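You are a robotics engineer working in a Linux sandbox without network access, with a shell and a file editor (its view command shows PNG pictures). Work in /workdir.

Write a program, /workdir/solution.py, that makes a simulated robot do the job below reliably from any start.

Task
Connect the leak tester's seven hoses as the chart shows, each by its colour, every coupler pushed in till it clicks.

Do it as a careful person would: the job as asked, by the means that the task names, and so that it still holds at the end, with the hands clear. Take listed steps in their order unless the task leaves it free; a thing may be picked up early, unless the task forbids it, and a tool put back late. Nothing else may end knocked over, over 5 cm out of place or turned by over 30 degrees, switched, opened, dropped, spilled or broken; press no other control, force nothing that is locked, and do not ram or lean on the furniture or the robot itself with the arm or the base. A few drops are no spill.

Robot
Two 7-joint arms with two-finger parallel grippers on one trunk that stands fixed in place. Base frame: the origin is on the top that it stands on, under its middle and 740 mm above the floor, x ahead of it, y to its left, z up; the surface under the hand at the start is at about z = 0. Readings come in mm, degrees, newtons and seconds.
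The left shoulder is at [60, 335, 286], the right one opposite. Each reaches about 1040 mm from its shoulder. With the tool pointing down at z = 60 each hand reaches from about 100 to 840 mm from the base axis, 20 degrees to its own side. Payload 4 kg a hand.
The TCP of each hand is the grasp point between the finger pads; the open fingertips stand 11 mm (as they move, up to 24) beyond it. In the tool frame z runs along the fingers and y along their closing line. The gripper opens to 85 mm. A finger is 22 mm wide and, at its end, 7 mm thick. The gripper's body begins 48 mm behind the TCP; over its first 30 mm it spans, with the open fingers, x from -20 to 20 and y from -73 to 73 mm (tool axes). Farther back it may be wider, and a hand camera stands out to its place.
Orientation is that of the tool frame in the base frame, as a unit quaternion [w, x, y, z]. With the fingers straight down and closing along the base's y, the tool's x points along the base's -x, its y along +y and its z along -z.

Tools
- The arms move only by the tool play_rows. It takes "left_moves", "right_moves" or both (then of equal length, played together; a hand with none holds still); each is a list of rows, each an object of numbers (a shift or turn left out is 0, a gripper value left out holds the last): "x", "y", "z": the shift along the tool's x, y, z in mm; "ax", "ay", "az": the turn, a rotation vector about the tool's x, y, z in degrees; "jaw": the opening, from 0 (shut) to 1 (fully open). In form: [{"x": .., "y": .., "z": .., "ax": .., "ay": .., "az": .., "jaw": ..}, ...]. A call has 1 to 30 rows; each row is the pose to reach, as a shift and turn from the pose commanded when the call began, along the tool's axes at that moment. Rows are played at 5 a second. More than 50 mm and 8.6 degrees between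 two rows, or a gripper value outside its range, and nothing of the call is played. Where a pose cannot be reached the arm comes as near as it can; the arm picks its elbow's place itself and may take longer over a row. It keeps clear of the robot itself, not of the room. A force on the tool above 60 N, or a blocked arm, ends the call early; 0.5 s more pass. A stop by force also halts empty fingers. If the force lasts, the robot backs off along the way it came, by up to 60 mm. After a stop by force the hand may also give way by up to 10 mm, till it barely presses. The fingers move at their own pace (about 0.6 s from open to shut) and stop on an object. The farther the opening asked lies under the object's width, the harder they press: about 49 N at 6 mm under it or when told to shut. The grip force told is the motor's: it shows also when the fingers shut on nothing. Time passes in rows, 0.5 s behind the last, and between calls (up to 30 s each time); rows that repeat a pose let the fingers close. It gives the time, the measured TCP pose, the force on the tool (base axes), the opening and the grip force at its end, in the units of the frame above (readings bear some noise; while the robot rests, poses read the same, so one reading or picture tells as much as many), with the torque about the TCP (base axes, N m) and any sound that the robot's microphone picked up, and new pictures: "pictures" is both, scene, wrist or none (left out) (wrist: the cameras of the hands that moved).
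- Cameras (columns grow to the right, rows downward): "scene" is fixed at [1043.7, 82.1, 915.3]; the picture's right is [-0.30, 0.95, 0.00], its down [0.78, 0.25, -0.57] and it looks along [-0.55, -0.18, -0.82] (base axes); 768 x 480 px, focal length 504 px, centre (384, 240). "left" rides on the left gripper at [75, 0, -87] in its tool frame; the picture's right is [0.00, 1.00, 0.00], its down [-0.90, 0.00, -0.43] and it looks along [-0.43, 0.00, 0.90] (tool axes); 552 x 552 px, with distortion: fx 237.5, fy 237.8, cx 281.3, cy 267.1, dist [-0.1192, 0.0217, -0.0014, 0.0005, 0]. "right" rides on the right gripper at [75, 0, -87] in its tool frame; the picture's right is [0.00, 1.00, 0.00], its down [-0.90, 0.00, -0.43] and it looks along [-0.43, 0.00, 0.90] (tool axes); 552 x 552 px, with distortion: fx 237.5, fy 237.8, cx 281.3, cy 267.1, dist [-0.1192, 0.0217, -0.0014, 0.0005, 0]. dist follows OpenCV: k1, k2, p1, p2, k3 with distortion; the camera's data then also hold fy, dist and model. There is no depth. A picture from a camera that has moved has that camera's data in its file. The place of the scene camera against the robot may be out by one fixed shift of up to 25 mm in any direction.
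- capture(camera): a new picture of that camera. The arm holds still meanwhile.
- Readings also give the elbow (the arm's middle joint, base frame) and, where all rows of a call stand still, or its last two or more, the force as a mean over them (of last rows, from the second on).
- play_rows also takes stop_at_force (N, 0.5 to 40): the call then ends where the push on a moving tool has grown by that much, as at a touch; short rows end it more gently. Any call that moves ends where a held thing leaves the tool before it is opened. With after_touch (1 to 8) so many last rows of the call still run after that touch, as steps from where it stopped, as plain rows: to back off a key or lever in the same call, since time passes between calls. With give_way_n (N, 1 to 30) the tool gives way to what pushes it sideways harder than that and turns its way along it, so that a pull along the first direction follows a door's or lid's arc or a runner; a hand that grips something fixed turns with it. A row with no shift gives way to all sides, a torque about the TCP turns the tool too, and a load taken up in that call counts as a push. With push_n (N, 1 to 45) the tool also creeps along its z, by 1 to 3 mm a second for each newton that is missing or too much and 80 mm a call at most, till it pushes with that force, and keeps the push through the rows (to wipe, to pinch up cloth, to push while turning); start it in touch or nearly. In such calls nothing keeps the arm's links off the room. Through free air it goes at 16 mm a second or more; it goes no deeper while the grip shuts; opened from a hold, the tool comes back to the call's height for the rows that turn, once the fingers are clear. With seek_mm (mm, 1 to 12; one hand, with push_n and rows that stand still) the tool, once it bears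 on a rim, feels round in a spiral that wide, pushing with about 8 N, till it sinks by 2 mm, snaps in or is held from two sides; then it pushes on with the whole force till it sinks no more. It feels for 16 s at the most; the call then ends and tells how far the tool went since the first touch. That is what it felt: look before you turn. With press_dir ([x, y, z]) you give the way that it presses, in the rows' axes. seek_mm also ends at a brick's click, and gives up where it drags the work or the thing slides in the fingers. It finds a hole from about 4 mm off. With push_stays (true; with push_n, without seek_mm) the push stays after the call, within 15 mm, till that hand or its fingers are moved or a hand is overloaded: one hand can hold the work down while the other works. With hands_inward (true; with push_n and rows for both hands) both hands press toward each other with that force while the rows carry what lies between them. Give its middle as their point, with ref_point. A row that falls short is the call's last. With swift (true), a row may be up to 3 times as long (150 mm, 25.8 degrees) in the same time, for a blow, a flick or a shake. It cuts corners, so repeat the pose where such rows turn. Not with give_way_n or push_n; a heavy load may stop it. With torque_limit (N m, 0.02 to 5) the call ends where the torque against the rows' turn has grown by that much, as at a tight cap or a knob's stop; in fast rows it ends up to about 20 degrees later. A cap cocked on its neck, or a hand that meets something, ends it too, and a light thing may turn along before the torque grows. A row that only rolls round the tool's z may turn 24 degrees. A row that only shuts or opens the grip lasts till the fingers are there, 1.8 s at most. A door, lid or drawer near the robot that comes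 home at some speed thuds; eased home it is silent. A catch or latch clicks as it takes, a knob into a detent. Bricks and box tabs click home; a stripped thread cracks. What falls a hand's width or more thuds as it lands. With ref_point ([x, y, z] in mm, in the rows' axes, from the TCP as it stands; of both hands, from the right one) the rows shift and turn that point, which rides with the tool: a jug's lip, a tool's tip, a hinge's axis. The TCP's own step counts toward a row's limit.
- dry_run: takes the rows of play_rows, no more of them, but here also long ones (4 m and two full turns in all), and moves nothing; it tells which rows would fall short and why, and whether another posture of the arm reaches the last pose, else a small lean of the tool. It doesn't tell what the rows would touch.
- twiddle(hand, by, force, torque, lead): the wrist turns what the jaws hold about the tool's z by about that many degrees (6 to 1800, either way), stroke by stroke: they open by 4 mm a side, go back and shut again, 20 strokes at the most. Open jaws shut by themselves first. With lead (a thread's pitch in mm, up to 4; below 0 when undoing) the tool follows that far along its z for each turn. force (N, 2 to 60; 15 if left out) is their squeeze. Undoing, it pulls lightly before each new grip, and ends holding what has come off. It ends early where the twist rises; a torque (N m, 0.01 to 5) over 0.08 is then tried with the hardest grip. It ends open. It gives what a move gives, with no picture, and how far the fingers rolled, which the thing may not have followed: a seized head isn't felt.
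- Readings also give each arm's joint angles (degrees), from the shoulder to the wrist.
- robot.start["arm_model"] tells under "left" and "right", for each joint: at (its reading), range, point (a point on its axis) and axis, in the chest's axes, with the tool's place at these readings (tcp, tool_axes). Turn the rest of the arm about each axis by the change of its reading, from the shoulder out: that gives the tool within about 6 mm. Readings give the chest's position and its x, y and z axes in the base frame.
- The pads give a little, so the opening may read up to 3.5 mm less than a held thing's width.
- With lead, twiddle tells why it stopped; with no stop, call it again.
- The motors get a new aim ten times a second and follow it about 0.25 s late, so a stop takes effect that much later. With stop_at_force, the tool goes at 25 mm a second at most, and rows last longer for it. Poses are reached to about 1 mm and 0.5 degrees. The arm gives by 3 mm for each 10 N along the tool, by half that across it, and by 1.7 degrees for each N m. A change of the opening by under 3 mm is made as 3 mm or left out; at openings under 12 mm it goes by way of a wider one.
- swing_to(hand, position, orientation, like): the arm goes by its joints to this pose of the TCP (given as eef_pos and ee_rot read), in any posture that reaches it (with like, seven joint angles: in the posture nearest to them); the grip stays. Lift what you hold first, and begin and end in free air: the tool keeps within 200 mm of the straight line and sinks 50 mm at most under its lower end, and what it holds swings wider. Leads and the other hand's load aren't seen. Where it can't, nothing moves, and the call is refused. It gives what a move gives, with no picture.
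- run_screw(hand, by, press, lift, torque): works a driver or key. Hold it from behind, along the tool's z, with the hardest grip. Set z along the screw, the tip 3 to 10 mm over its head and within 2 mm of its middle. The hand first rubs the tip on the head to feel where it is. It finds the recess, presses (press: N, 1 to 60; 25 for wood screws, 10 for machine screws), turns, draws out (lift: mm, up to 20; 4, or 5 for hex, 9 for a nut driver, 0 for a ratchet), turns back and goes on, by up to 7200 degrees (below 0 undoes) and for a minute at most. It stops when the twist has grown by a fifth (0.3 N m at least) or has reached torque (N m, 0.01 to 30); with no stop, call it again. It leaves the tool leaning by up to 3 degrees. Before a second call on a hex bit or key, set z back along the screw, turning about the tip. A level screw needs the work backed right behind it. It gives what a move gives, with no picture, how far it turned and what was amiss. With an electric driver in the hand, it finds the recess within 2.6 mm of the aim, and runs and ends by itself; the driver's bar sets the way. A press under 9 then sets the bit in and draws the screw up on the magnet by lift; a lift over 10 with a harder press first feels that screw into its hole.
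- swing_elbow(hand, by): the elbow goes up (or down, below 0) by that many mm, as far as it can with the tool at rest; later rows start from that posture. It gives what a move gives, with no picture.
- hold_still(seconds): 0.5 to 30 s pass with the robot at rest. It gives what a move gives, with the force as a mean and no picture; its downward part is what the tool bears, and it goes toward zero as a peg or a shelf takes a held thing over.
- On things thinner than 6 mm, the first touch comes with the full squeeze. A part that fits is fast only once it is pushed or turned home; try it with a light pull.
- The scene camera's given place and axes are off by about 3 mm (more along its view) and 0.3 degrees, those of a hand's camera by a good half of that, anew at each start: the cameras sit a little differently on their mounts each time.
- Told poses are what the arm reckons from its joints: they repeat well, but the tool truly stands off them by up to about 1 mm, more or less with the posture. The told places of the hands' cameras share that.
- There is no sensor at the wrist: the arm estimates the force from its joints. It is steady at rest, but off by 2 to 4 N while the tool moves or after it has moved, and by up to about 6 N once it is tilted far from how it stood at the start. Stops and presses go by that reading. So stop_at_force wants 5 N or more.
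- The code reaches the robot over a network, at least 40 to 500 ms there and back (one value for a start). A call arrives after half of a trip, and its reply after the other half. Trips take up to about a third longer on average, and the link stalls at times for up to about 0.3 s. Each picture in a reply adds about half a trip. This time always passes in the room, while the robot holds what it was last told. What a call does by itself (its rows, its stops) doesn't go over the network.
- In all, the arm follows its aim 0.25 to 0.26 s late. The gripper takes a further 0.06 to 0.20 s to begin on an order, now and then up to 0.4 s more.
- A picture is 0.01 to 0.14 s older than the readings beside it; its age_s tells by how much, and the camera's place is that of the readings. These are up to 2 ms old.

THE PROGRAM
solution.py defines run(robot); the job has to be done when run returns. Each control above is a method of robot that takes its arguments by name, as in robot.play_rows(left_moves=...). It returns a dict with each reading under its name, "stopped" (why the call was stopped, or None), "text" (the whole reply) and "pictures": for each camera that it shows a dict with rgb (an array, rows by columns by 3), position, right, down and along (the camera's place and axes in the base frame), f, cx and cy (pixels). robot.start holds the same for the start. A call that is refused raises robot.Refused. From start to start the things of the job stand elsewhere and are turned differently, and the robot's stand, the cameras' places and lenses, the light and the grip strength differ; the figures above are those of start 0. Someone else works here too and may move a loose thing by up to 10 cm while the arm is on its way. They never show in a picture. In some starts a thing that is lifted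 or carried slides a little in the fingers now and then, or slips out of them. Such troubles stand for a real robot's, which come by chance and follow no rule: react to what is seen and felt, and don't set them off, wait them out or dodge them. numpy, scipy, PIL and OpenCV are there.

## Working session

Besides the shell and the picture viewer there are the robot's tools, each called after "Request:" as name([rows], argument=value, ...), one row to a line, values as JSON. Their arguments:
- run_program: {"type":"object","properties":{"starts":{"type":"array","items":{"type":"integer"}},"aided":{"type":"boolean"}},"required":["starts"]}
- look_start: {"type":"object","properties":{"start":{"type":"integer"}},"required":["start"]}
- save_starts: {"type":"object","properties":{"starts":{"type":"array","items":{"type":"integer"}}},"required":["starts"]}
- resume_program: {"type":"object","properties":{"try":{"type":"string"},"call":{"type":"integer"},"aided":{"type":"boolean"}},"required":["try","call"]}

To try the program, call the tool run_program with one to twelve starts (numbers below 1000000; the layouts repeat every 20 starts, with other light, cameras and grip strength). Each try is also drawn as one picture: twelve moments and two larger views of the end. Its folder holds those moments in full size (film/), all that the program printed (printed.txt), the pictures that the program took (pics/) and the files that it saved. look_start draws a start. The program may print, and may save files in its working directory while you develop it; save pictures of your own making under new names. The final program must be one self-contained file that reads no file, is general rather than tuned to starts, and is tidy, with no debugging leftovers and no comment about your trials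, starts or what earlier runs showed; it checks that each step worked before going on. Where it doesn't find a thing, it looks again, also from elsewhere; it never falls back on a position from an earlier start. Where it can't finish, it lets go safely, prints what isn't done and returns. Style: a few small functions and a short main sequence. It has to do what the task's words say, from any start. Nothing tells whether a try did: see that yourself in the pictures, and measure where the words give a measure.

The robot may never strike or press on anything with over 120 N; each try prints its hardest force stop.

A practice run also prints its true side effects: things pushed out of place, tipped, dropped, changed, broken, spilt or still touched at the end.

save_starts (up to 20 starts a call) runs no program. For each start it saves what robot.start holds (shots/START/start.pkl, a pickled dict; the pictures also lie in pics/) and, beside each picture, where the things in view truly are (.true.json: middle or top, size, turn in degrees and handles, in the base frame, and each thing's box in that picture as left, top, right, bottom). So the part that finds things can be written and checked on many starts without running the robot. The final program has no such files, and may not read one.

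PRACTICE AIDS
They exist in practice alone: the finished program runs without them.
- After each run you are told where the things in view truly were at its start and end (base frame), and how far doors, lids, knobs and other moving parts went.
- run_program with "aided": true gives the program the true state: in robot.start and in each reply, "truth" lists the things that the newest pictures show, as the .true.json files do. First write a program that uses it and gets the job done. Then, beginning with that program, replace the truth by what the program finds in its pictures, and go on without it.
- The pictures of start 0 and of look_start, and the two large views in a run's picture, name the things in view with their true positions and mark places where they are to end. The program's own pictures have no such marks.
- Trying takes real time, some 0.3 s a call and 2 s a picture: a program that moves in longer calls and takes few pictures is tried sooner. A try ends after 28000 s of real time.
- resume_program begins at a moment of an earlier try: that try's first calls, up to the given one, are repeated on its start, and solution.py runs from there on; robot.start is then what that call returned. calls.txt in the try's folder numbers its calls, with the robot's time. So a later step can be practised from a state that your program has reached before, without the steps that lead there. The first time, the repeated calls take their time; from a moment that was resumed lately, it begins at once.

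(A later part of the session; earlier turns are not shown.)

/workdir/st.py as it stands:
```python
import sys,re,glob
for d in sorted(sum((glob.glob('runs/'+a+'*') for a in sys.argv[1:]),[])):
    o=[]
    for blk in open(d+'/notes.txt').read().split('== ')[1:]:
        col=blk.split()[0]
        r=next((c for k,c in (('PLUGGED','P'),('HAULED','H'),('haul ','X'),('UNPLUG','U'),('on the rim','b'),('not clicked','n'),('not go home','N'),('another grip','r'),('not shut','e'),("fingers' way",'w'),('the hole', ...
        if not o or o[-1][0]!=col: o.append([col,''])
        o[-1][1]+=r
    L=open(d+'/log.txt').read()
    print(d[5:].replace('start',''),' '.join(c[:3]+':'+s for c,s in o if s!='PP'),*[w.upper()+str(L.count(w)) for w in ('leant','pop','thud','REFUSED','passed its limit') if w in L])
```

View /workdir/runs/024_start33/film.png

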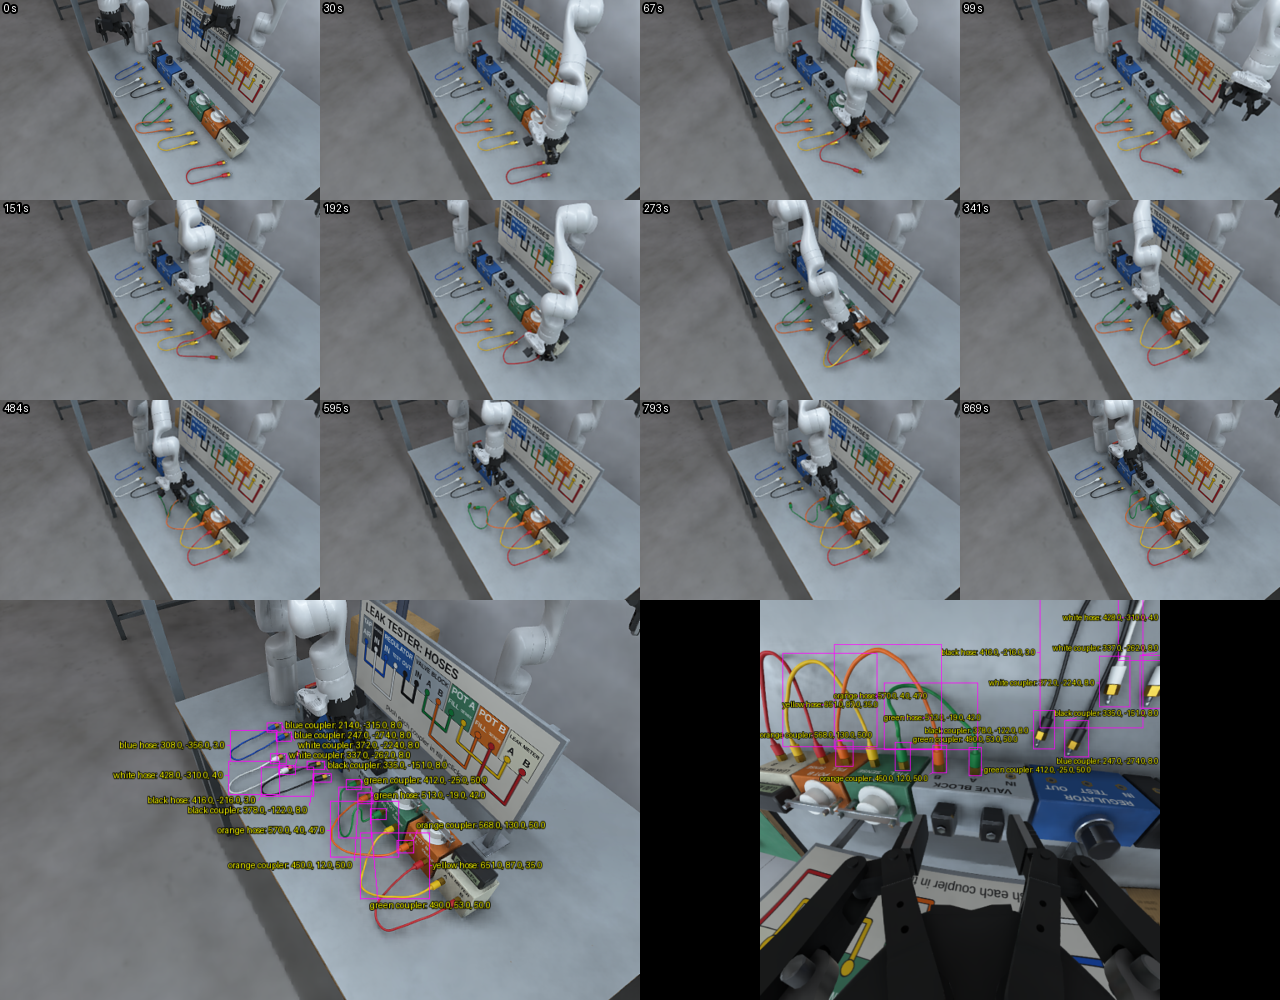

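Request:
run_program(starts=[53,73,93,113,57,77,97,117,60,67,64,62])

```text
start 53: the program ran to its end; ended at 1324 s after 711 calls; force stops 0; side effects: none; picture: runs/025_start53/film.png
truly, at the start (base frame, mm): blue hose middle [308.0, -356.0, 3.0]; blue coupler middle [214.0, -315.0, 8.0], turned 51.0 degrees; blue coupler middle [247.0, -274.0, 8.0], turned 51.0 degrees; white hose middle [428.0, -310.0, 4.0]; white coupler middle [337.0, -262.0, 8.0], turned 48.0 degrees; white coupler middle [372.0, -224.0, 8.0], turned 48.0 degrees; black hose middle [416.0, -216.0, 3.0]; black coupler middle [335.0, -151.0, 8.0], turned 34.0 degrees; black coupler middle [378.0, -122.0, 8.0], turned 34.0 degrees; green hose middle [559.0, -117.0, 5.0]; green coupler middle [458.0, -90.0, 8.0], turned 62.0 degrees; green coupler middle [486.0, -48.0, 8.0], turned 62.0 degrees; orange hose middle [627.0, -118.0, 5.0]; orange coupler middle [570.0, -34.0, 8.0], turned 21.0 degrees; orange coupler middle [615.0, -17.0, 8.0], turned 22.0 degrees; yellow hose middle [680.0, 7.0, 4.0]
truly, at the end (base frame, mm): blue hose middle [288.0, -285.0, 36.0]; blue coupler middle [179.0, -258.0, 50.0], turned 45.0 degrees; blue coupler middle [261.0, -176.0, 50.0], turned 45.0 degrees; white hose middle [325.0, -247.0, 32.0]; white coupler middle [220.0, -217.0, 50.0], turned 46.0 degrees; white coupler middle [298.0, -140.0, 50.0], turned 45.0 degrees; black hose middle [428.0, -147.0, 35.0]; black coupler middle [335.0, -103.0, 50.0], turned 44.0 degrees; black coupler middle [376.0, -62.0, 50.0], turned 45.0 degrees; green hose middle [496.0, 19.0, 56.0]; green coupler middle [413.0, -24.0, 50.0], turned 47.0 degrees; green coupler middle [493.0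, 50.0, 51.0], turned -127.0 degrees; orange hose middle [549.0, 13.0, 58.0]; orange coupler middle [449.0, 12.0, 49.0], turned 43.0 degrees; orange coupler middle [568.0, 130.0, 50.0], turned 43.0 degrees; yellow hose middle [651.0, 87.0, 37.0]
All seven hoses are connected.

start 73: the program ran to its end; ended at 3326 s after 1646 calls; force stops 0; side effects: none; picture: runs/025_start73/film.png
truly, at the start (base frame, mm): blue hose middle [308.0, -356.0, 3.0]; blue coupler middle [214.0, -315.0, 8.0], turned 51.0 degrees; blue coupler middle [247.0, -274.0, 8.0], turned 51.0 degrees; white hose middle [428.0, -310.0, 4.0]; white coupler middle [337.0, -262.0, 8.0], turned 48.0 degrees; white coupler middle [372.0, -224.0, 8.0], turned 48.0 degrees; black hose middle [416.0, -216.0, 3.0]; black coupler middle [335.0, -151.0, 8.0], turned 34.0 degrees; black coupler middle [378.0, -122.0, 8.0], turned 34.0 degrees; green hose middle [559.0, -117.0, 5.0]; green coupler middle [458.0, -90.0, 8.0], turned 62.0 degrees; green coupler middle [486.0, -48.0, 8.0], turned 62.0 degrees; orange hose middle [627.0, -118.0, 5.0]; orange coupler middle [570.0, -34.0, 8.0], turned 21.0 degrees; orange coupler middle [615.0, -17.0, 8.0], turned 22.0 degrees; yellow hose middle [680.0, 7.0, 4.0]
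truly, at the end (base frame, mm): blue hose middle [288.0, -285.0, 34.0]; blue coupler middle [179.0, -258.0, 49.0], turned 45.0 degrees; blue coupler middle [261.0, -176.0, 50.0], turned 45.0 degrees; white hose middle [325.0, -246.0, 29.0]; white coupler middle [220.0, -217.0, 50.0], turned 46.0 degrees; white coupler middle [298.0, -140.0, 49.0], turned 46.0 degrees; black hose middle [426.0, -148.0, 36.0]; black coupler middle [334.0, -103.0, 50.0], turned 44.0 degrees; black coupler middle [375.0, -62.0, 51.0], turned 43.0 degrees; green hose middle [520.0, -72.0, 22.0]; green coupler middle [403.0, -120.0, 11.0], turned 107.0 degrees; green coupler middle [491.0, 53.0, 50.0], turned 46.0 degrees; orange hose middle [573.0, 6.0, 43.0]; orange coupler middle [450.0, 12.0, 50.0], turned 47.0 degrees; orange coupler middle [568.0, 130.0, 50.0], turned 43.0 degrees; yellow hose middle [651.0, 88.0, 36.0]
Not connected: green

start 93: the program ran to its end; ended at 1349 s after 685 calls; force stops 0; side effects: none; picture: runs/025_start93/film.png
truly, at the start (base frame, mm): blue hose middle [308.0, -356.0, 3.0]; blue coupler middle [214.0, -315.0, 8.0], turned 51.0 degrees; blue coupler middle [247.0, -274.0, 8.0], turned 51.0 degrees; white hose middle [428.0, -310.0, 4.0]; white coupler middle [337.0, -262.0, 8.0], turned 48.0 degrees; white coupler middle [372.0, -224.0, 8.0], turned 48.0 degrees; black hose middle [416.0, -216.0, 3.0]; black coupler middle [335.0, -151.0, 8.0], turned 34.0 degrees; black coupler middle [378.0, -122.0, 8.0], turned 34.0 degrees; green hose middle [559.0, -117.0, 5.0]; green coupler middle [458.0, -90.0, 8.0], turned 62.0 degrees; green coupler middle [486.0, -48.0, 8.0], turned 62.0 degrees; orange hose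 middle [627.0, -118.0, 5.0]; orange coupler middle [570.0, -34.0, 8.0], turned 21.0 degrees; orange coupler middle [615.0, -17.0, 8.0], turned 22.0 degrees; yellow hose middle [680.0, 7.0, 4.0]
truly, at the end (base frame, mm): blue hose middle [287.0, -286.0, 33.0]; blue coupler middle [179.0, -258.0, 49.0], turned 44.0 degrees; blue coupler middle [261.0, -176.0, 49.0], turned 45.0 degrees; white hose middle [325.0, -246.0, 28.0]; white coupler middle [220.0, -217.0, 50.0], turned 46.0 degrees; white coupler middle [298.0, -140.0, 49.0], turned 45.0 degrees; black hose middle [428.0, -148.0, 34.0]; black coupler middle [335.0, -103.0, 49.0], turned 44.0 degrees; black coupler middle [376.0, -62.0, 50.0], turned 45.0 degrees; green hose middle [521.0, -49.0, 28.0]; green coupler middle [412.0, -25.0, 49.0], turned 43.0 degrees; green coupler middle [490.0, 53.0, 50.0], turned 43.0 degrees; orange hose middle [573.0, 8.0, 40.0]; orange coupler middle [449.0, 12.0, 50.0], turned 46.0 degrees; orange coupler middle [568.0, 130.0, 50.0], turned 43.0 degrees; yellow hose middle [652.0, 90.0, 35.0]
All seven hoses are connected.

start 113: the program ran to its end; ended at 1170 s after 610 calls; force stops 0; side effects: none; picture: runs/025_start113/film.png
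truly, at the start (base frame, mm): blue hose middle [308.0, -356.0, 3.0]; blue coupler middle [214.0, -315.0, 8.0], turned 51.0 degrees; blue coupler middle [247.0, -274.0, 8.0], turned 51.0 degrees; white hose middle [428.0, -310.0, 4.0]; white coupler middle [337.0, -262.0, 8.0], turned 48.0 degrees; white coupler middle [372.0, -224.0, 8.0], turned 48.0 degrees; black hose middle [416.0, -216.0, 3.0]; black coupler middle [335.0, -151.0, 8.0], turned 34.0 degrees; black coupler middle [378.0, -122.0, 8.0], turned 34.0 degrees; green hose middle [559.0, -117.0, 5.0]; green coupler middle [458.0, -90.0, 8.0], turned 62.0 degrees; green coupler middle [486.0, -48.0, 8.0], turned 62.0 degrees; orange hose middle [627.0, -118.0, 5.0]; orange coupler middle [570.0, -34.0, 8.0], turned 21.0 degrees; orange coupler middle [615.0, -17.0, 8.0], turned 22.0 degrees; yellow hose middle [680.0, 7.0, 4.0]
truly, at the end (base frame, mm): blue hose middle [288.0, -285.0, 34.0]; blue coupler middle [179.0, -258.0, 50.0], turned 46.0 degrees; blue coupler middle [261.0, -176.0, 50.0], turned 45.0 degrees; white hose middle [325.0, -246.0, 29.0]; white coupler middle [220.0, -217.0, 49.0], turned 46.0 degrees; white coupler middle [298.0, -140.0, 49.0], turned 46.0 degrees; black hose middle [428.0, -147.0, 34.0]; black coupler middle [335.0, -103.0, 49.0], turned 44.0 degrees; black coupler middle [376.0, -62.0, 49.0], turned 45.0 degrees; green hose middle [502.0, -37.0, 47.0]; green coupler middle [490.0, 52.0, 50.0], turned -137.0 degrees; green coupler middle [413.0, -25.0, 49.0], turned -135.0 degrees; orange hose middle [539.0, 0.0, 52.0]; orange coupler middle [449.0, 12.0, 50.0], turned 44.0 degrees; orange coupler middle [568.0, 130.0, 50.0], turned 43.0 degrees; yellow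 hose middle [651.0, 87.0, 35.0]
All seven hoses are connected.

start 57: the program ran to its end; ended at 3097 s after 1524 calls; force stops 0; side effects: none; picture: runs/025_start57/film.png
truly, at the start (base frame, mm): blue hose middle [400.0, -401.0, 21.0]; blue coupler middle [300.0, -391.0, 8.0], turned 79.0 degrees; blue coupler middle [318.0, -348.0, 10.0], turned 147.0 degrees; white hose middle [417.0, -347.0, 4.0]; white coupler middle [359.0, -261.0, 8.0], turned 18.0 degrees; white coupler middle [410.0, -246.0, 8.0], turned 22.0 degrees; black hose middle [479.0, -255.0, 4.0]; black coupler middle [413.0, -176.0, 8.0], turned 25.0 degrees; black coupler middle [460.0, -154.0, 8.0], turned 25.0 degrees; green hose middle [561.0, -139.0, 4.0]; green coupler middle [474.0, -86.0, 8.0], turned 44.0 degrees; green coupler middle [511.0, -50.0, 8.0], turned 44.0 degrees; orange hose middle [641.0, -82.0, 4.0]; orange coupler middle [566.0, -13.0, 8.0], turned 32.0 degrees; orange coupler middle [610.0, 15.0, 9.0], turned 34.0 degrees; yellow hose middle [657.0, 0.0, 5.0]
truly, at the end (base frame, mm): blue hose middle [266.0, -277.0, 74.0]; blue coupler middle [261.0, -177.0, 50.0], turned -137.0 degrees; blue coupler middle [179.0, -258.0, 50.0], turned 46.0 degrees; white hose middle [328.0, -244.0, 33.0]; white coupler middle [220.0, -217.0, 50.0], turned 46.0 degrees; white coupler middle [298.0, -139.0, 50.0], turned 46.0 degrees; black hose middle [426.0, -150.0, 33.0]; black coupler middle [335.0, -103.0, 50.0], turned 45.0 degrees; black coupler middle [376.0, -62.0, 50.0], turned 45.0 degrees; green hose middle [519.0, -52.0, 27.0]; green coupler middle [413.0, -25.0, 49.0], turned 45.0 degrees; green coupler middle [490.0, 53.0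, 50.0], turned 44.0 degrees; orange hose middle [566.0, -31.0, 22.0]; orange coupler middle [450.0, 12.0, 50.0], turned 46.0 degrees; orange coupler middle [596.0, 75.0, 12.0], turned -2.0 degrees; yellow hose middle [637.0, 80.0, 35.0]
Not connected: orange

start 77: the program ran to its end; ended at 1856 s after 884 calls; force stops 0; side effects: none; picture: runs/025_start77/film.png
truly, at the start (base frame, mm): blue hose middle [400.0, -401.0, 21.0]; blue coupler middle [300.0, -391.0, 8.0], turned 79.0 degrees; blue coupler middle [318.0, -348.0, 10.0], turned 147.0 degrees; white hose middle [417.0, -347.0, 4.0]; white coupler middle [359.0, -261.0, 8.0], turned 18.0 degrees; white coupler middle [410.0, -246.0, 8.0], turned 22.0 degrees; black hose middle [479.0, -255.0, 4.0]; black coupler middle [413.0, -176.0, 8.0], turned 25.0 degrees; black coupler middle [460.0, -154.0, 8.0], turned 25.0 degrees; green hose middle [561.0, -139.0, 4.0]; green coupler middle [474.0, -85.0, 8.0], turned 44.0 degrees; green coupler middle [511.0, -50.0, 8.0], turned 44.0 degrees; orange hose middle [641.0, -82.0, 4.0]; orange coupler middle [566.0, -13.0, 8.0], turned 32.0 degrees; orange coupler middle [610.0, 15.0, 9.0], turned 34.0 degrees; yellow hose middle [657.0, 0.0, 5.0]
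truly, at the end (base frame, mm): blue hose middle [289.0, -285.0, 44.0]; blue coupler middle [261.0, -177.0, 49.0], turned -135.0 degrees; blue coupler middle [179.0, -258.0, 50.0], turned -135.0 degrees; white hose middle [325.0, -247.0, 33.0]; white coupler middle [220.0, -217.0, 50.0], turned 46.0 degrees; white coupler middle [298.0, -140.0, 49.0], turned 45.0 degrees; black hose middle [425.0, -150.0, 32.0]; black coupler middle [335.0, -103.0, 49.0], turned 44.0 degrees; black coupler middle [376.0, -62.0, 50.0], turned 45.0 degrees; green hose middle [520.0, -52.0, 33.0]; green coupler middle [413.0, -25.0, 49.0], turned 45.0 degrees; green coupler middle [490.0, 53.0, 50.0], turned 45.0 degrees; orange hose middle [576.0, 28.0, 30.0]; orange coupler middle [449.0, 12.0, 50.0], turned 46.0 degrees; orange coupler middle [568.0, 130.0, 51.0], turned 45.0 degrees; yellow hose middle [625.0, 87.0, 32.0]
All seven hoses are connected.

start 97: the program ran to its end; ended at 2704 s after 1412 calls; force stops 0; side effects: none; picture: runs/025_start97/film.png
truly, at the start (base frame, mm): blue hose middle [400.0, -401.0, 21.0]; blue coupler middle [300.0, -391.0, 8.0], turned 79.0 degrees; blue coupler middle [318.0, -348.0, 10.0], turned 147.0 degrees; white hose middle [417.0, -347.0, 4.0]; white coupler middle [359.0, -261.0, 8.0], turned 18.0 degrees; white coupler middle [410.0, -246.0, 8.0], turned 22.0 degrees; black hose middle [479.0, -255.0, 4.0]; black coupler middle [413.0, -176.0, 8.0], turned 25.0 degrees; black coupler middle [460.0, -154.0, 8.0], turned 25.0 degrees; green hose middle [561.0, -139.0, 4.0]; green coupler middle [474.0, -86.0, 8.0], turned 44.0 degrees; green coupler middle [511.0, -50.0, 8.0], turned 44.0 degrees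; orange hose middle [641.0, -82.0, 4.0]; orange coupler middle [566.0, -13.0, 8.0], turned 32.0 degrees; orange coupler middle [610.0, 15.0, 9.0], turned 34.0 degrees; yellow hose middle [657.0, 0.0, 5.0]
truly, at the end (base frame, mm): blue hose middle [255.0, -261.0, 59.0]; blue coupler middle [261.0, -177.0, 50.0], turned -136.0 degrees; blue coupler middle [179.0, -258.0, 51.0], turned -129.0 degrees; white hose middle [321.0, -247.0, 50.0]; white coupler middle [220.0, -218.0, 50.0], turned 44.0 degrees; white coupler middle [298.0, -140.0, 50.0], turned 45.0 degrees; black hose middle [425.0, -151.0, 32.0]; black coupler middle [335.0, -103.0, 49.0], turned 44.0 degrees; black coupler middle [376.0, -62.0, 49.0], turned 45.0 degrees; green hose middle [520.0, -53.0, 33.0]; green coupler middle [412.0, -25.0, 49.0], turned 44.0 degrees; green coupler middle [490.0, 53.0, 50.0], turned 45.0 degrees; orange hose middle [577.0, 29.0, 32.0]; orange coupler middle [450.0, 12.0, 50.0], turned 47.0 degrees; orange coupler middle [568.0, 130.0, 51.0], turned 48.0 degrees; yellow hose middle [623.0, 83.0, 28.0]
All seven hoses are connected.

start 117: the program ran to its end; ended at 1233 s after 667 calls; force stops 0; side effects: none; picture: runs/025_start117/film.png
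truly, at the start (base frame, mm): blue hose middle [400.0, -401.0, 21.0]; blue coupler middle [300.0, -391.0, 8.0], turned 79.0 degrees; blue coupler middle [318.0, -348.0, 10.0], turned 147.0 degrees; white hose middle [417.0, -347.0, 4.0]; white coupler middle [359.0, -261.0, 8.0], turned 18.0 degrees; white coupler middle [410.0, -246.0, 8.0], turned 22.0 degrees; black hose middle [479.0, -255.0, 4.0]; black coupler middle [413.0, -176.0, 8.0], turned 25.0 degrees; black coupler middle [460.0, -154.0, 8.0], turned 25.0 degrees; green hose middle [561.0, -139.0, 4.0]; green coupler middle [474.0, -86.0, 8.0], turned 44.0 degrees; green coupler middle [511.0, -50.0, 8.0], turned 44.0 degrees; orange hose middle [641.0, -82.0, 4.0]; orange coupler middle [566.0, -13.0, 8.0], turned 32.0 degrees; orange coupler middle [610.0, 15.0, 9.0], turned 34.0 degrees; yellow hose middle [657.0, 0.0, 5.0]
truly, at the end (base frame, mm): blue hose middle [265.0, -269.0, 76.0]; blue coupler middle [261.0, -177.0, 50.0], turned -136.0 degrees; blue coupler middle [182.0, -261.0, 51.0], turned 43.0 degrees; white hose middle [325.0, -242.0, 31.0]; white coupler middle [220.0, -217.0, 50.0], turned 44.0 degrees; white coupler middle [298.0, -139.0, 50.0], turned 46.0 degrees; black hose middle [426.0, -150.0, 33.0]; black coupler middle [335.0, -103.0, 49.0], turned 44.0 degrees; black coupler middle [376.0, -62.0, 50.0], turned 45.0 degrees; green hose middle [520.0, -53.0, 33.0]; green coupler middle [412.0, -25.0, 49.0], turned 44.0 degrees; green coupler middle [490.0, 53.0, 50.0], turned 45.0 degrees; orange hose middle [574.0, 15.0, 31.0]; orange coupler middle [450.0, 12.0, 50.0], turned 46.0 degrees; orange coupler middle [568.0, 131.0, 50.0], turned 45.0 degrees; yellow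 hose middle [644.0, 91.0, 33.0]
All seven hoses are connected.

start 60: the program ran to its end; ended at 2453 s after 1162 calls; force stops 3, the hardest at 64 N; side effects: none; picture: runs/025_start60/film.png
truly, at the start (base frame, mm): blue hose middle [358.0, -405.0, 4.0]; blue coupler middle [272.0, -349.0, 8.0], turned 42.0 degrees; blue coupler middle [310.0, -314.0, 8.0], turned 42.0 degrees; white hose middle [334.0, -336.0, 5.0]; white coupler middle [260.0, -265.0, 8.0], turned 32.0 degrees; white coupler middle [303.0, -239.0, 8.0], turned 30.0 degrees; black hose middle [442.0, -185.0, 4.0]; black coupler middle [356.0, -130.0, 8.0], turned 43.0 degrees; black coupler middle [393.0, -95.0, 8.0], turned 43.0 degrees; green hose middle [546.0, -88.0, 4.0]; green coupler middle [457.0, -38.0, 8.0], turned 46.0 degrees; green coupler middle [493.0, 0.0, 8.0], turned 46.0 degrees; orange hose middle [669.0, 1.0, 4.0]; orange coupler middle [567.0, -1.0, 8.0], turned 76.0 degrees; orange coupler middle [579.0, 49.0, 8.0], turned 76.0 degrees; yellow hose middle [743.0, 78.0, 6.0]
truly, at the end (base frame, mm): blue hose middle [288.0, -285.0, 34.0]; blue coupler middle [179.0, -258.0, 49.0], turned 45.0 degrees; blue coupler middle [261.0, -176.0, 50.0], turned 45.0 degrees; white hose middle [328.0, -245.0, 33.0]; white coupler middle [221.0, -218.0, 50.0], turned 46.0 degrees; white coupler middle [298.0, -140.0, 50.0], turned 45.0 degrees; black hose middle [426.0, -150.0, 33.0]; black coupler middle [335.0, -103.0, 49.0], turned 45.0 degrees; black coupler middle [376.0, -62.0, 50.0], turned 45.0 degrees; green hose middle [520.0, -51.0, 31.0]; green coupler middle [413.0, -25.0, 50.0], turned 45.0 degrees; green coupler middle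 [490.0, 53.0, 50.0], turned 45.0 degrees; orange hose middle [573.0, 7.0, 40.0]; orange coupler middle [450.0, 12.0, 50.0], turned 46.0 degrees; orange coupler middle [568.0, 130.0, 50.0], turned 44.0 degrees; yellow hose middle [643.0, 84.0, 39.0]
All seven hoses are connected.

start 67: the program ran to its end; ended at 2460 s after 1274 calls; force stops 0; side effects: none; picture: runs/025_start67/film.png
truly, at the start (base frame, mm): blue hose middle [300.0, -358.0, 3.0]; blue coupler middle [198.0, -349.0, 8.0], turned 70.0 degrees; blue coupler middle [215.0, -300.0, 8.0], turned 70.0 degrees; white hose middle [422.0, -353.0, 5.0]; white coupler middle [346.0, -281.0, 8.0], turned 32.0 degrees; white coupler middle [399.0, -252.0, 9.0], turned 26.0 degrees; black hose middle [399.0, -261.0, 4.0]; black coupler middle [315.0, -204.0, 8.0], turned 39.0 degrees; black coupler middle [353.0, -168.0, 8.0], turned 41.0 degrees; green hose middle [485.0, -187.0, 4.0]; green coupler middle [400.0, -129.0, 8.0], turned 41.0 degrees; green coupler middle [440.0, -95.0, 8.0], turned 41.0 degrees; orange hose middle [678.0, -8.0, 5.0]; orange coupler middle [574.0, 3.0, 8.0], turned 72.0 degrees; orange coupler middle [593.0, 41.0, 9.0], turned 75.0 degrees; yellow hose middle [712.0, 44.0, 6.0]
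truly, at the end (base frame, mm): blue hose middle [287.0, -286.0, 39.0]; blue coupler middle [179.0, -258.0, 51.0], turned 45.0 degrees; blue coupler middle [261.0, -176.0, 50.0], turned 45.0 degrees; white hose middle [326.0, -247.0, 34.0]; white coupler middle [220.0, -217.0, 50.0], turned 45.0 degrees; white coupler middle [298.0, -139.0, 50.0], turned 45.0 degrees; black hose middle [358.0, -153.0, 56.0]; black coupler middle [335.0, -103.0, 50.0], turned 45.0 degrees; black coupler middle [375.0, -62.0, 50.0], turned 43.0 degrees; green hose middle [521.0, -53.0, 41.0]; green coupler middle [412.0, -25.0, 50.0], turned 45.0 degrees; green coupler middle [490.0, 53.0, 50.0], turned 44.0 degrees; orange hose middle [565.0, 3.0, 51.0]; orange coupler middle [568.0, 131.0, 49.0], turned -138.0 degrees; orange coupler middle [449.0, 12.0, 50.0], turned -134.0 degrees; yellow hose middle [648.0, 81.0, 43.0]
All seven hoses are connected.

start 64: the program ran to its end; ended at 873 s after 521 calls; force stops 0; side effects: none; picture: runs/025_start64/film.png
truly, at the start (base frame, mm): blue hose middle [312.0, -379.0, 3.0]; blue coupler middle [232.0, -314.0, 8.0], turned 36.0 degrees; blue coupler middle [274.0, -283.0, 8.0], turned 36.0 degrees; white hose middle [393.0, -354.0, 4.0]; white coupler middle [345.0, -263.0, 8.0], turned 13.0 degrees; white coupler middle [396.0, -251.0, 8.0], turned 13.0 degrees; black hose middle [494.0, -164.0, 5.0]; black coupler middle [391.0, -151.0, 8.0], turned 69.0 degrees; black coupler middle [412.0, -106.0, 9.0], turned 69.0 degrees; green hose middle [549.0, -137.0, 5.0]; green coupler middle [474.0, -75.0, 8.0], turned 36.0 degrees; green coupler middle [504.0, -42.0, 8.0], turned 37.0 degrees; orange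 hose middle [631.0, -55.0, 4.0]; orange coupler middle [534.0, -20.0, 8.0], turned 56.0 degrees; orange coupler middle [564.0, 23.0, 8.0], turned 56.0 degrees; yellow hose middle [694.0, -15.0, 4.0]
truly, at the end (base frame, mm): blue hose middle [288.0, -285.0, 34.0]; blue coupler middle [179.0, -258.0, 49.0], turned 44.0 degrees; blue coupler middle [261.0, -176.0, 50.0], turned 45.0 degrees; white hose middle [325.0, -247.0, 31.0]; white coupler middle [220.0, -217.0, 50.0], turned 46.0 degrees; white coupler middle [298.0, -140.0, 49.0], turned 45.0 degrees; black hose middle [433.0, -110.0, 41.0]; black coupler middle [335.0, -102.0, 50.0], turned 39.0 degrees; black coupler middle [376.0, -62.0, 51.0], turned -136.0 degrees; green hose middle [516.0, -56.0, 32.0]; green coupler middle [412.0, -25.0, 50.0], turned 45.0 degrees; green coupler middle [490.0, 53.0, 50.0], turned 44.0 degrees; orange hose middle [573.0, 10.0, 32.0]; orange coupler middle [449.0, 12.0, 49.0], turned 44.0 degrees; orange coupler middle [568.0, 130.0, 50.0], turned 44.0 degrees; yellow hose middle [651.0, 87.0, 35.0]
All seven hoses are connected.

start 62: the program ran to its end; ended at 1134 s after 620 calls; force stops 0; side effects: none; picture: runs/025_start62/film.png
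truly, at the start (base frame, mm): blue hose middle [215.0, -416.0, 3.0]; blue coupler middle [161.0, -328.0, 8.0], turned 17.0 degrees; blue coupler middle [211.0, -313.0, 8.0], turned 17.0 degrees; white hose middle [448.0, -297.0, 9.0]; white coupler middle [347.0, -288.0, 8.0], turned 70.0 degrees; white coupler middle [361.0, -245.0, 8.0], turned 73.0 degrees; black hose middle [493.0, -271.0, 21.0]; black coupler middle [451.0, -179.0, 8.0], turned 30.0 degrees; black coupler middle [489.0, -174.0, 10.0], turned 92.0 degrees; green hose middle [453.0, -194.0, 4.0]; green coupler middle [366.0, -141.0, 8.0], turned 41.0 degrees; green coupler middle [403.0, -103.0, 8.0], turned 44.0 degrees; orange hose middle [545.0, -84.0, 3.0]; orange coupler middle [461.0, -27.0, 8.0], turned 41.0 degrees; orange coupler middle [500.0, 7.0, 8.0], turned 41.0 degrees; yellow hose middle [713.0, 58.0, 3.0]
truly, at the end (base frame, mm): blue hose middle [288.0, -285.0, 35.0]; blue coupler middle [179.0, -258.0, 50.0], turned 46.0 degrees; blue coupler middle [261.0, -176.0, 50.0], turned 45.0 degrees; white hose middle [325.0, -247.0, 31.0]; white coupler middle [221.0, -218.0, 50.0], turned 46.0 degrees; white coupler middle [298.0, -140.0, 49.0], turned 46.0 degrees; black hose middle [426.0, -150.0, 33.0]; black coupler middle [335.0, -103.0, 49.0], turned 45.0 degrees; black coupler middle [376.0, -62.0, 50.0], turned 45.0 degrees; green hose middle [520.0, -53.0, 36.0]; green coupler middle [413.0, -25.0, 50.0], turned 46.0 degrees; green coupler middle [490.0, 53.0, 50.0], turned 44.0 degrees; orange hose middle [573.0, 9.0, 35.0]; orange coupler middle [449.0, 12.0, 49.0], turned 44.0 degrees; orange coupler middle [568.0, 130.0, 50.0], turned 44.0 degrees; yellow hose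 middle [651.0, 86.0, 37.0]
All seven hoses are connected.
```

```bash
cd /workdir && python st.py 025
```

```text
025_113 red:PrP ora:PrP gre:PrcrP
025_117 red:rPP yel:PrP ora:PcP blu:PbnP
025_53 red:PrP ora:PrrrwwwwrP gre:PnP
025_57 red:rPP yel:PrP ora:Pcrrrwccrrwcrrwwrrrbwbhrh blu:PbP ora:wwrrbwbhrb
025_60 red:PrP yel:c!!!!wwrrXcrrrHrrerHPbrrP ora:PrP gre:PrP LEANT8 PASSED ITS LIMIT3
025_62 red:rPrP bla:bPrP
025_64 bla:PrP
025_67 red:rrrrXrrrPrP yel:nPP ora:rPrwrwHPccrHHPP whi:rrrPP POP2
025_73 red:PrP gre:HhrPbbrhwbbrhwhbrbwbhrewb gre:rrrwbbrbwber
025_77 red:rPP yel:PrP ora:PcrwrUPmrrrUPnP blu:PnP
025_93 red:PrP ora:PrrrnwhP
025_97 red:rPP ora:PcrrbwrbrhwbhrhwbrrhwhP blu:Pnne?eP
```

```bash
cd /workdir && grep -n "" runs/025_start53/notes.txt | awk '/== green/{c++} c>=2' | grep -v "== black" | head -75 | cut -c1-170; echo ------; awk '/== blue/{c++} c>=2' runs/025_start117/notes.txt | cut -c1-170
```

```text
173:== green 0 847.3
174:[437] [439] [441] found [169 365   8]y115
175:plan 8 180 r [12.7  2.5] [ 0  0 10  0] crowd 0.0
176:[443] hover [ 0.5 -0.8] -1 0.71
177:shut [ 0.5 -0.2 -0.5] 15.1
178:draw 25.0 0.0 [0. 0.]
179:[456] port [ 3.2 -1. ] 1.1 squint -0.25 strength [47.1]
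180:touch 0 6.5 depth 3.7 [-0.5  6.5] [ 0 -1  0] F [8 1 1]
181:touch 0 -1 depth 7.2 [ 0.3 -1.1] [ 0 -1  0] F [ 8 -1 -1]
182:press depth 7.4 [ 0.3 -1.1] [ 0 -1  0] F [ 7  0 -1] 5
183:press depth 10.0 [ 0.3 -1.4] [0 0 0] F [13  1 -2] 5
184:press depth 10.6 [ 0.3 -1.4] [0 0 0] F [20  1 -1] 5
185:press depth 10.6 [ 0.3 -1.3] [0 0 0] F [23 -2 -1] 5
186:press depth 10.8 [ 0.4 -1.3] [0 0 0] F [23  0 -1] 4
187:press depth 10.8 [ 0.3 -1.2] [0 0 0] F [27  0 -1] 4
188:press depth 12.3 [ 0.5 -0.7] [0 0 0] F [27 -2 -1] 3
189:press depth 13.8 [ 0.3 -1.1] [0 0 0] F [23 -1  1] 2
190:press depth 14.0 [ 0.3 -1. ] [0 0 0] F [26  0 -1] 1
191:press depth 14.1 [ 0.2 -1. ] [0 0 0] F [22 -2  1] 0
192:!! the coupler has not clicked yet
193:== green 1 918.8
194:[478] [480] [482] found [ 30 440  47]y-0t-8
195:plan 8 78 r [32.9  4.2] [ 0 16 10  0] crowd 0.1
196:[484] hover [ 0.5 -0.5] 2 0.49
197:shut [ 0.1 -0.1  0.2] 15.5
198:press depth 6.7 [-1.7  0.8] [ 0 -1 -1] F [ 7 -1  1] 5
199:press depth 6.7 [-1.5  0.8] [ 0 -1 -1] F [15 -1 -1] 5
200:press depth 6.9 [-1.5  0.7] [ 0  0 -1] F [20  0 -2] 5
201:press depth 7.0 [-0.9  0.4] [0 0 0] F [23 -2  0] 5
202:press depth 7.3 [-0.8  0.7] [0 0 0] F [21 -1  3] 4
203:press depth 7.3 [-1.1  0.7] [0 0 0] F [25 -2  0] 4
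204:press depth 10.5 [-1.6  2.4] [0 0 0] F [26 -1  0] 3
205:press depth 10.6 [-1.6  2.4] [0 0 0] F [23 -2  1] 2
206:press depth 10.6 [-1.7  2.5] [0 0 0] F [27 -1 -1] 2
207:press depth 10.7 [-1.7  2.6] [0 0 0] F [26  2 -3] 1
208:press depth 10.8 [-1.7  2.6] [0 0 0] F [29 -1  0] 0
209:pull depth 10.2 [-1.1  2.1] [0 1 0] F [-10   2  -1]
210:PLUGGED 8
212:[508] [510] [512] found [ 70 234   8]y-12 [ 61 184   8]y-11
213:plan 5 180 r [12.4  2. ] [ 0  0 10  0] crowd 0.0
214:plan 4 180 r [12.9  2. ] [ 0  0 10  0] crowd 0.0
215:[514] hover [ 1.  -0.7] 1 0.7
216:shut [-0.4 -0.1 -0.2] 15.5
217:draw 25.0 0.0 [0. 0.]
218:[525] port [ 3.8 -0.6] 1.16 squint -0.25 strength [50.8]
219:touch 0 6.5 depth 2.1 [0.8 7.5] [ 0 -1  0] F [12 -1  0]
220:touch 0 -1 depth 5.5 [-0.2 -0.6] [ 0 -1  0] F [11 -2 -1]
221:press depth 5.6 [-0.6 -0.4] [ 0 -1 -1] F [ 8 -1 -2] 5
222:press depth 8.2 [-0.4 -0.7] [0 0 0] F [16 -4 -1] 5
223:press depth 8.8 [-0.2 -0.6] [ 0 -1  0] F [21 -1 -2] 5
224:press depth 8.9 [-0.1 -0.9] [0 0 0] F [23 -1 -2] 5
225:press depth 14.2 [-0.1 -0.7] [0 0 0] F [20 -2 -2] heard: snap 4
226:PLUGGED 5
228:[543] [545] [547] found [ 63 192   8]y28
229:plan 4 180 r [12.7  2. ] [ 0  0 10  0] crowd 0.0
230:[549] hover [ 1.  -0.5] 1 0.77
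231:shut [ 0.5 -0.4 -0.5] 15.1
232:draw 25.0 0.0 [0. 0.]
233:[559] port [ 3.4 -0.9] 1.18 squint -0.25 strength [47.]
234:touch 0 6.5 depth 1.2 [0.4 7.4] [ 0 -1  0] F [11 -4  1]
235:touch 0 -1 depth 6.8 [-0.1 -0.3] [0 0 0] F [ 7 -3  1]
236:press depth 7.5 [-0.3 -0.3] [0 0 0] F [11 -2  0] 5
237:press depth 10.0 [-0.3 -0.2] [0 0 0] F [19 -2 -1] 5
238:press depth 13.2 [-0.2 -0.4] [0 0 0] F [19 -1 -3] heard: snap 5
239:PLUGGED 4
240:== white 0 1078.6
241:[575] [577] [579] found [139 109   8]y2 [137 159   8]y-2
242:plan 1 180 r [inf 1.9] [ 0  0 10  0] crowd 0.0
243:plan 3 180 r [13.1  1.9] [ 0  0 10  0] crowd 0.0
244:[582] hover [ 1.5 -0.3] 0 0.74
245:shut [ 0.4 -0.2 -0. ] 15.5
246:draw 25.0 0.0 [0. 0.]
247:[595] port [ 2.6 -1.2] 1.01 squint -0.25 strength [42.6]
248:touch 0 6.5 depth 2.5 [0.3 7.2] [0 0 0] F [11 -6 -1]
249:touch 0 -1 depth 7.8 [ 0.2 -1.2] [0 0 0] F [ 7 -4 -1]
------
== blue 0 1020.7
[555] [557] [559] found [154  83   8]y136
plan 0 180 r [29.6  5.8] [ 0  0 10 -2] crowd 0.1
[562] hover [-4.  -0.8] 7 0.57
slid [ 0.4  0.2 -0.6] [0.9 1.5 0.9]
[568] hover [-4.6 -7. ] 7 0.43
shut [-0.6  0.5 -0.1] 16.4
draw 40.0 0.0 [2.5 0. ]
[580] port [-2.  -4.8] 1.17 squint 2.0 strength [53.8]
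touch 0 6.5 depth 8.3 [2.2 5.5] [ 0 -1  0] F [11  1 -3]
touch 0 -1 depth 6.2 [ 0.4 -0.8] [0 0 0] F [ 8 -1  0]
touch 0 -4 depth 6.2 [ 0.8 -3.8] [ 0 -1  0] F [9 0 2]
touch 0 2 depth 8.6 [1.6 3.6] [0 0 0] F [8 1 8]
press depth 8.6 [1.9 4. ] [ 0 -1  0] F [20 -6  1] 5
press depth 9.3 [1.5 3.7] [ 0 -1  0] F [31 -7 -3] 5
lay down 150.0 26.0 0.0 4.8
!! the coupler bears on the rim
== blue 1 1107.5
[602] [604] [606] found [164  32   8]y91
plan 0 180 r [inf 2.7] [ 0  0 10  0] crowd 0.0
[608] hover [ 0.5 -2. ] -1 0.7
shut [ 0.5  0.8 -0.3] 15.5
draw 25.0 0.0 [0. 0.]
[621] port [-1.4 -3.9] 1.16 squint 1.75 strength [54.8]
touch 0 6.5 depth 2.8 [0.2 7. ] [ 0 -1  0] F [ 8 -2  0]
touch 0 -1 depth 5.6 [0.  0.1] [0 0 0] F [10 -2  4]
press depth 8.1 [-0.2  0.4] [ 0 -1  0] F [14 -5  0] 5
press depth 9.0 [-0.4  0.3] [ 0 -1  0] F [23 -7  0] 5
press depth 9.8 [-0.3  0.1] [0 0 0] F [32 -7 -1] 5
press depth 9.8 [-0.3  0.1] [0 0 0] F [31 -7 -1] 4
press depth 10.7 [-0.5 -0.1] [0 0 0] F [28 -4  1] 3
press depth 11.0 [-0.5 -0.1] [0 0 0] F [28 -4  0] 2
press depth 11.2 [-0.5 -0.1] [0 0 0] F [28 -4  0] 1
press depth 11.3 [-0.6 -0.1] [0 0 0] F [27 -4 -1] 0
!! the coupler has not clicked yet
== blue 2 1179.2
[642] [644] [646] found [25 -4 49]y-2t-14
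plan 0 78 r [28.5  4.5] [  0 -16  10   0] crowd 0.2
[648] hover [ 0. -0.] 0 0.73
shut [-0.1  0.1 -0.3] 15.5
press depth 11.6 [-3.8  0.2] [0 0 0] F [22 -6  2] 5
press depth 11.8 [-3.7  0.3] [ 0 -1  0] F [35 -8  1] 5
press depth 11.8 [-3.7  0.3] [ 0 -1  0] F [32 -7  1] 4
press depth 12.9 [-3.8  0.3] [ 0 -1  0] F [32 -7  2] 3
press depth 13.1 [-3.7  0.2] [0 0 0] F [28 -6  2] 2
press depth 13.4 [-3.8  0.3] [ 0 -1  0] F [28 -6  1] 1
press depth 13.6 [-3.8  0.3] [ 0 -1  0] F [28 -5  1] 0
pull depth 13.6 [-4.3 -0. ] [0 0 0] F [-8  2  2]
PLUGGED 0
All seven hoses are connected.
```

```bash
cd /workdir && cat caps.py && python caps.py 025_start53 3 1.1 80,30,472,310 456 480 484 025_start117:621 025_start117:644 025_start117:648
```

```text
# usage: caps.py run cols scale crop|- idx...
import sys,pickle,cv2,numpy as np
run,cols,scale,crop=sys.argv[1],int(sys.argv[2]),float(sys.argv[3]),sys.argv[4]
ims=[]
for k in sys.argv[5:]:
    r=run
    if ':' in k: r,k=k.split(':')
    im=pickle.load(open('/workdir/runs/%s/cap%03d.pkl'%(r,int(k)),'rb'))['pic']['rgb'][...,::-1]
    if crop=='h': im=im[270:430,236:326]
    elif crop!='-': a=list(map(int,crop.split(',')));im=im[a[1]:a[3],a[0]:a[2]]
    im=cv2.resize(im,None,fx=scale,fy=scale,interpolation=cv2.INTER_AREA if scale<1 else cv2.INTER_CUBIC)
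    cv2.putText(im,k,(3,14),0,.5,(255,0,255),1);ims.append(im)
while len(ims)%cols: ims.append(ims[0]*0)
cv2.imwrite('/workdir/v/a.png',np.vstack([np.hstack(ims[i:i+cols]) for i in range(0,len(ims),cols)]))
```

View /workdir/v/a.png

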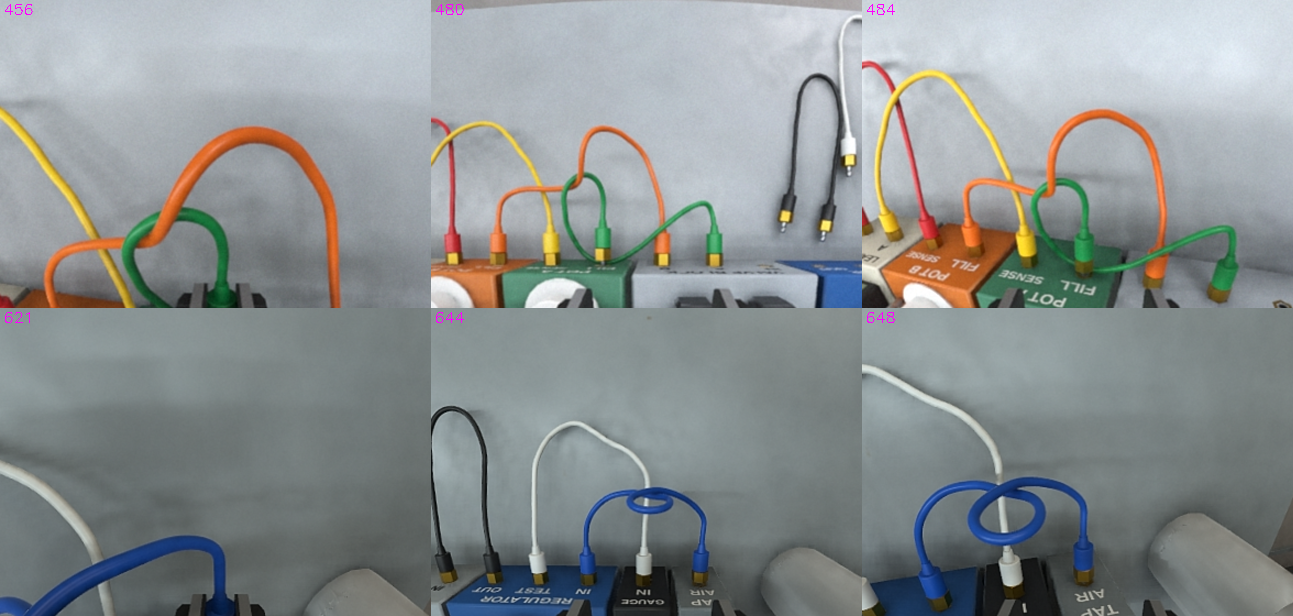

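```bash
cd /workdir && cat nt.sh; ./nt.sh 025_start73 v | grep "== green" | sed -n 1,12p | cut -c1-330; awk '/== green/{c++} c==5||c==6' runs/025_start73/notes.txt | grep -E "touch|press|port" | cut -c1-110
```

```text
#!/bin/bash
grep -v -E "^(press|touch|    fit|way down|relaxed|  truth err)" runs/$1/notes.txt | sed -E 's/([0-9]\.[0-9]{2})[0-9]+/\1/g; s/ squint [-0-9.]+ strength \[[0-9. ]+\]//; s/ +/ /g; s/\[ /[/g; s/ \]/]/g; s/ crowd / c/; s/ 180 ([lr])/ \1/; s/ 480 ([lr])/ S\1/; s/ aside / a/; s/\] \[[0-9]+\] \[([0-9]+)\] found/,\1]/; s/\.0( |$)/\1/g; s/ \[inf inf\] \[0 -4 0 0\]/ X/; s/^plan/p/; s/ \(the readings.*//; s/; the commanded.*//; s/the fingers have not shut.*/EMPTY/; s/the [a-z]* coupler //; s/needs another grip/regrip/; s/^(== [a-z]+ [0-9]+) .*/\1/' | cut -c1-130 | tr '\n' '|' | sed 's/|==/\n==/g' | if [ -z "$2" ]; then sed -E '/PLUGGED/{s/\|p [^|]*//g;s/\|\[[0-9]+\] (hover|port)[^|]*//g;s/\|shut[^|]*//}'; else cat; fi; echo
== green 0|[265,269] [94 293 8]y81|[271,275] [94 293 8]y80|p 6 r [14. 1.9] [0 0 10 0] c0|p 6 Sr [2.6 0.2] [0 0 10 0] c0|[277] hover [0.8 1.8] 0 0.75|shut [-0.3 0.1 -0.2] 15.7|draw 25 0 [0. 0.]|haul 145 330 0 320 0 0.3|HAULED|!! the coupler has not clicked yet
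== green 1|[314,318] [144 329 8]y21 [108 355 19]y102t12|p 6 r [15.5 2.5] [0 0 15 0] c0|p 8 r [13.8 3.5] [0 0 15 0] c0|[320] hover [1. 3.] 3 0.49|shut [-0.5 -0.1 -0.6] 15.7|draw 25 -20 [0. 0.]|[333] port [0.4 -0.7] 1.27|lay down 105 440 0 2.6|!! the coupler does not find the hole
== green 2|[359,363] [109 446 8]y28 [132 321 8]y17|p 8 r [14.7 2.8] [0 4 10 0] c0|p 6 r [16. 3.4] [0 4 10 0] c0.2|p 8 Sr [4.6 2.] [-25 0 10 0] c0.3|[365] hover [-1.5 -0.5] 0 0.77|shut [-0.1 -0.2 -0.] 15.7|lay down 105 475 0 2.8|!! the coupler regrip
== green 3|[378,382] [105 478 8]y4 [110 297 8]y23|p 8 r [17.2 4.8] [0 4 25 0] c0.1|p 6 r [15. 3.2] [0 0 5 0] c0|[384] hover [-0. -1.] 3 0.63|shut [0.3 -0.3 -1.] 15.7|draw 25 0 [0. 0.]|[396] port [2.7 -1.1] 1.2|PLUGGED 8
== green 0|[412,416] [95 272 8]y27|p 6 r [14. 2.5] [0 -4 10 0] c0.1|[418] hover [-2.5 4.8] 13 0.47|shut [0.2 0.2 -0.2] 15.4|draw 25 0 [0. 0.]|[429] port [1.1 -1.2] 1.21|lay down 90 314 0 1.9|!! the coupler bears on the rim
== green 1|[451,455] [85 304 8]y5|p 6 r [14.1 3.4] [0 0 15 0] c0|[457] hover [-2.8 3.5] 13 0.45|shut [0.2 0.5 -0.7] 15.7|draw 25 0 [0. 0.]|[467] port [1.2 -1.2] 1.24|lay down 105 344 0 1.9|!! the coupler bears on the rim
== green 2|[497,501] [75 289 8]y13|p 6 r [15.4 4.2] [0 0 5 0] c0|p 6 Sr [4.6 2.1] [0 0 20 0] c0|[503] hover [-3.8 4.3] 16 0.32|shut [0.3 0.1 0.1] 16.3|lay down 105 307 25 1.9|!! the coupler regrip
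== green 3|[516,520] [106 295 8]y18|p 6 r [14.3 3.7] [0 -4 5 0] c0|[522] hover [-2. 4.2] 11 0.53|shut [0.4 -0.2 -0.8] 15.4|draw 25 0 [0. 0.]|[533] port [0.9 -1.4] 1.19|lay down 105 329 0 2|!! the coupler does not find the hole
== green 4|[559,563] [83 290 8]y13|p 6 r [17.2 3.1] [0 -4 15 0] c0|p 6 Sr [4.1 2.3] [0 0 0 0] c0.1|[565] [567] [569] plan 8 78 r [27. 2.4] [0 16 10 0] c0|[571] hover [-0. 0.] -29 0|!! something is in the fingers' way
== green 5|[579,583] [83 290 8]y16|p 6 r [14.4 2.8] [0 0 10 0] c0|[585] hover [-2.2 4.7] 14 0.46|shut [0.7 0.2 -0.4] 15.7|draw 25 0 [0. 0.]|[595] port [1.2 -1.] 1.21|lay down 105 329 0 1.9|!! the coupler bears on the rim
== green 6|[625,629] [85 291 8]y13|p 6 r [14.7 3.3] [0 -4 15 0] c0.3|[631] hover [-2.9 5.] 17 0.36|shut [0.9 -0.2 -0.4] 15.7|draw 25 0 [0. 0.]|[641] port [1. -1.4] 1.24|lay down 105 329 0 1.9|!! the coupler bears on the rim
== green 7|[663,667] [85 291 8]y14|p 6 r [15.7 4.5] [0 -4 25 0] c0|p 6 Sr [5. 3.2] [0 0 0 0] c1.8|[669] hover [-1. 5.] 11 0.61|shut [-0.1 0.1 -0.3] 15.4|lay down 105 311 25 1.5|!! the coupler regrip
[429] port [ 1.1 -1.2] 1.21 squint -2.625 strength [50.7]
touch 0 6.5 depth 5.6 [-0.7  6.5] [ 0 -1  0] F [10 -1  0]
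touch 0 -1 depth 3.6 [ 0.1 -0.5] [ 0 -1  0] F [11  0 -1]
touch 0 -4 depth 3.6 [-0.  -3.4] [ 0 -1  0] F [10  0  0]
touch 0 2 depth 6.6 [-0.1  4.1] [0 0 0] F [8 0 3]
press depth 6.6 [-0.2  4.3] [ 0 -1  0] F [10  1  0] 5
press depth 6.6 [-0.3  4.1] [0 0 0] F [19 -1  0] 5
press depth 6.5 [-0.3  4.1] [0 0 0] F [24 -2  0] 5
[467] port [ 1.2 -1.2] 1.24 squint -2.75 strength [49.9]
touch 0 6.5 depth 5.7 [-1.7  6.6] [ 0 -1  0] F [10 -1 -1]
touch 0 -1 depth 3.9 [ 0.3 -1. ] [ 0 -1  0] F [9 2 0]
touch 0 -4 depth 3.9 [-0.1 -3.6] [ 0 -1  0] F [11  0 -2]
touch 0 2 depth 4.3 [-0.2  2.3] [ 0 -1  0] F [ 9  1 -1]
touch 2.7 -1 depth 3.9 [ 2.6 -0.7] [ 0 -1  0] F [10  0  0]
touch -2.7 -1 depth 4.0 [-2.8 -0.8] [ 0 -1  0] F [10 -1  0]
touch 0 -7 depth 4.0 [ 0.  -6.7] [ 0 -1  0] F [10  0 -1]
touch 0 5 depth 6.0 [-1.5  5.7] [ 0 -1  0] F [10 -2  0]
press depth 6.1 [-1.6  5.7] [ 0 -1  0] F [10 -1  0] 5
press depth 6.1 [-1.4  5.9] [ 0 -1  0] F [19 -1 -1] 5
press depth 6.0 [-1.5  5.5] [0 0 0] F [24 -1 -3] 5
```

```bash
cd /workdir && python caps.py 025_start73 4 .8 80,60,472,440 396 451 455 457 467 567 571 585
```

```text
(no output)
```

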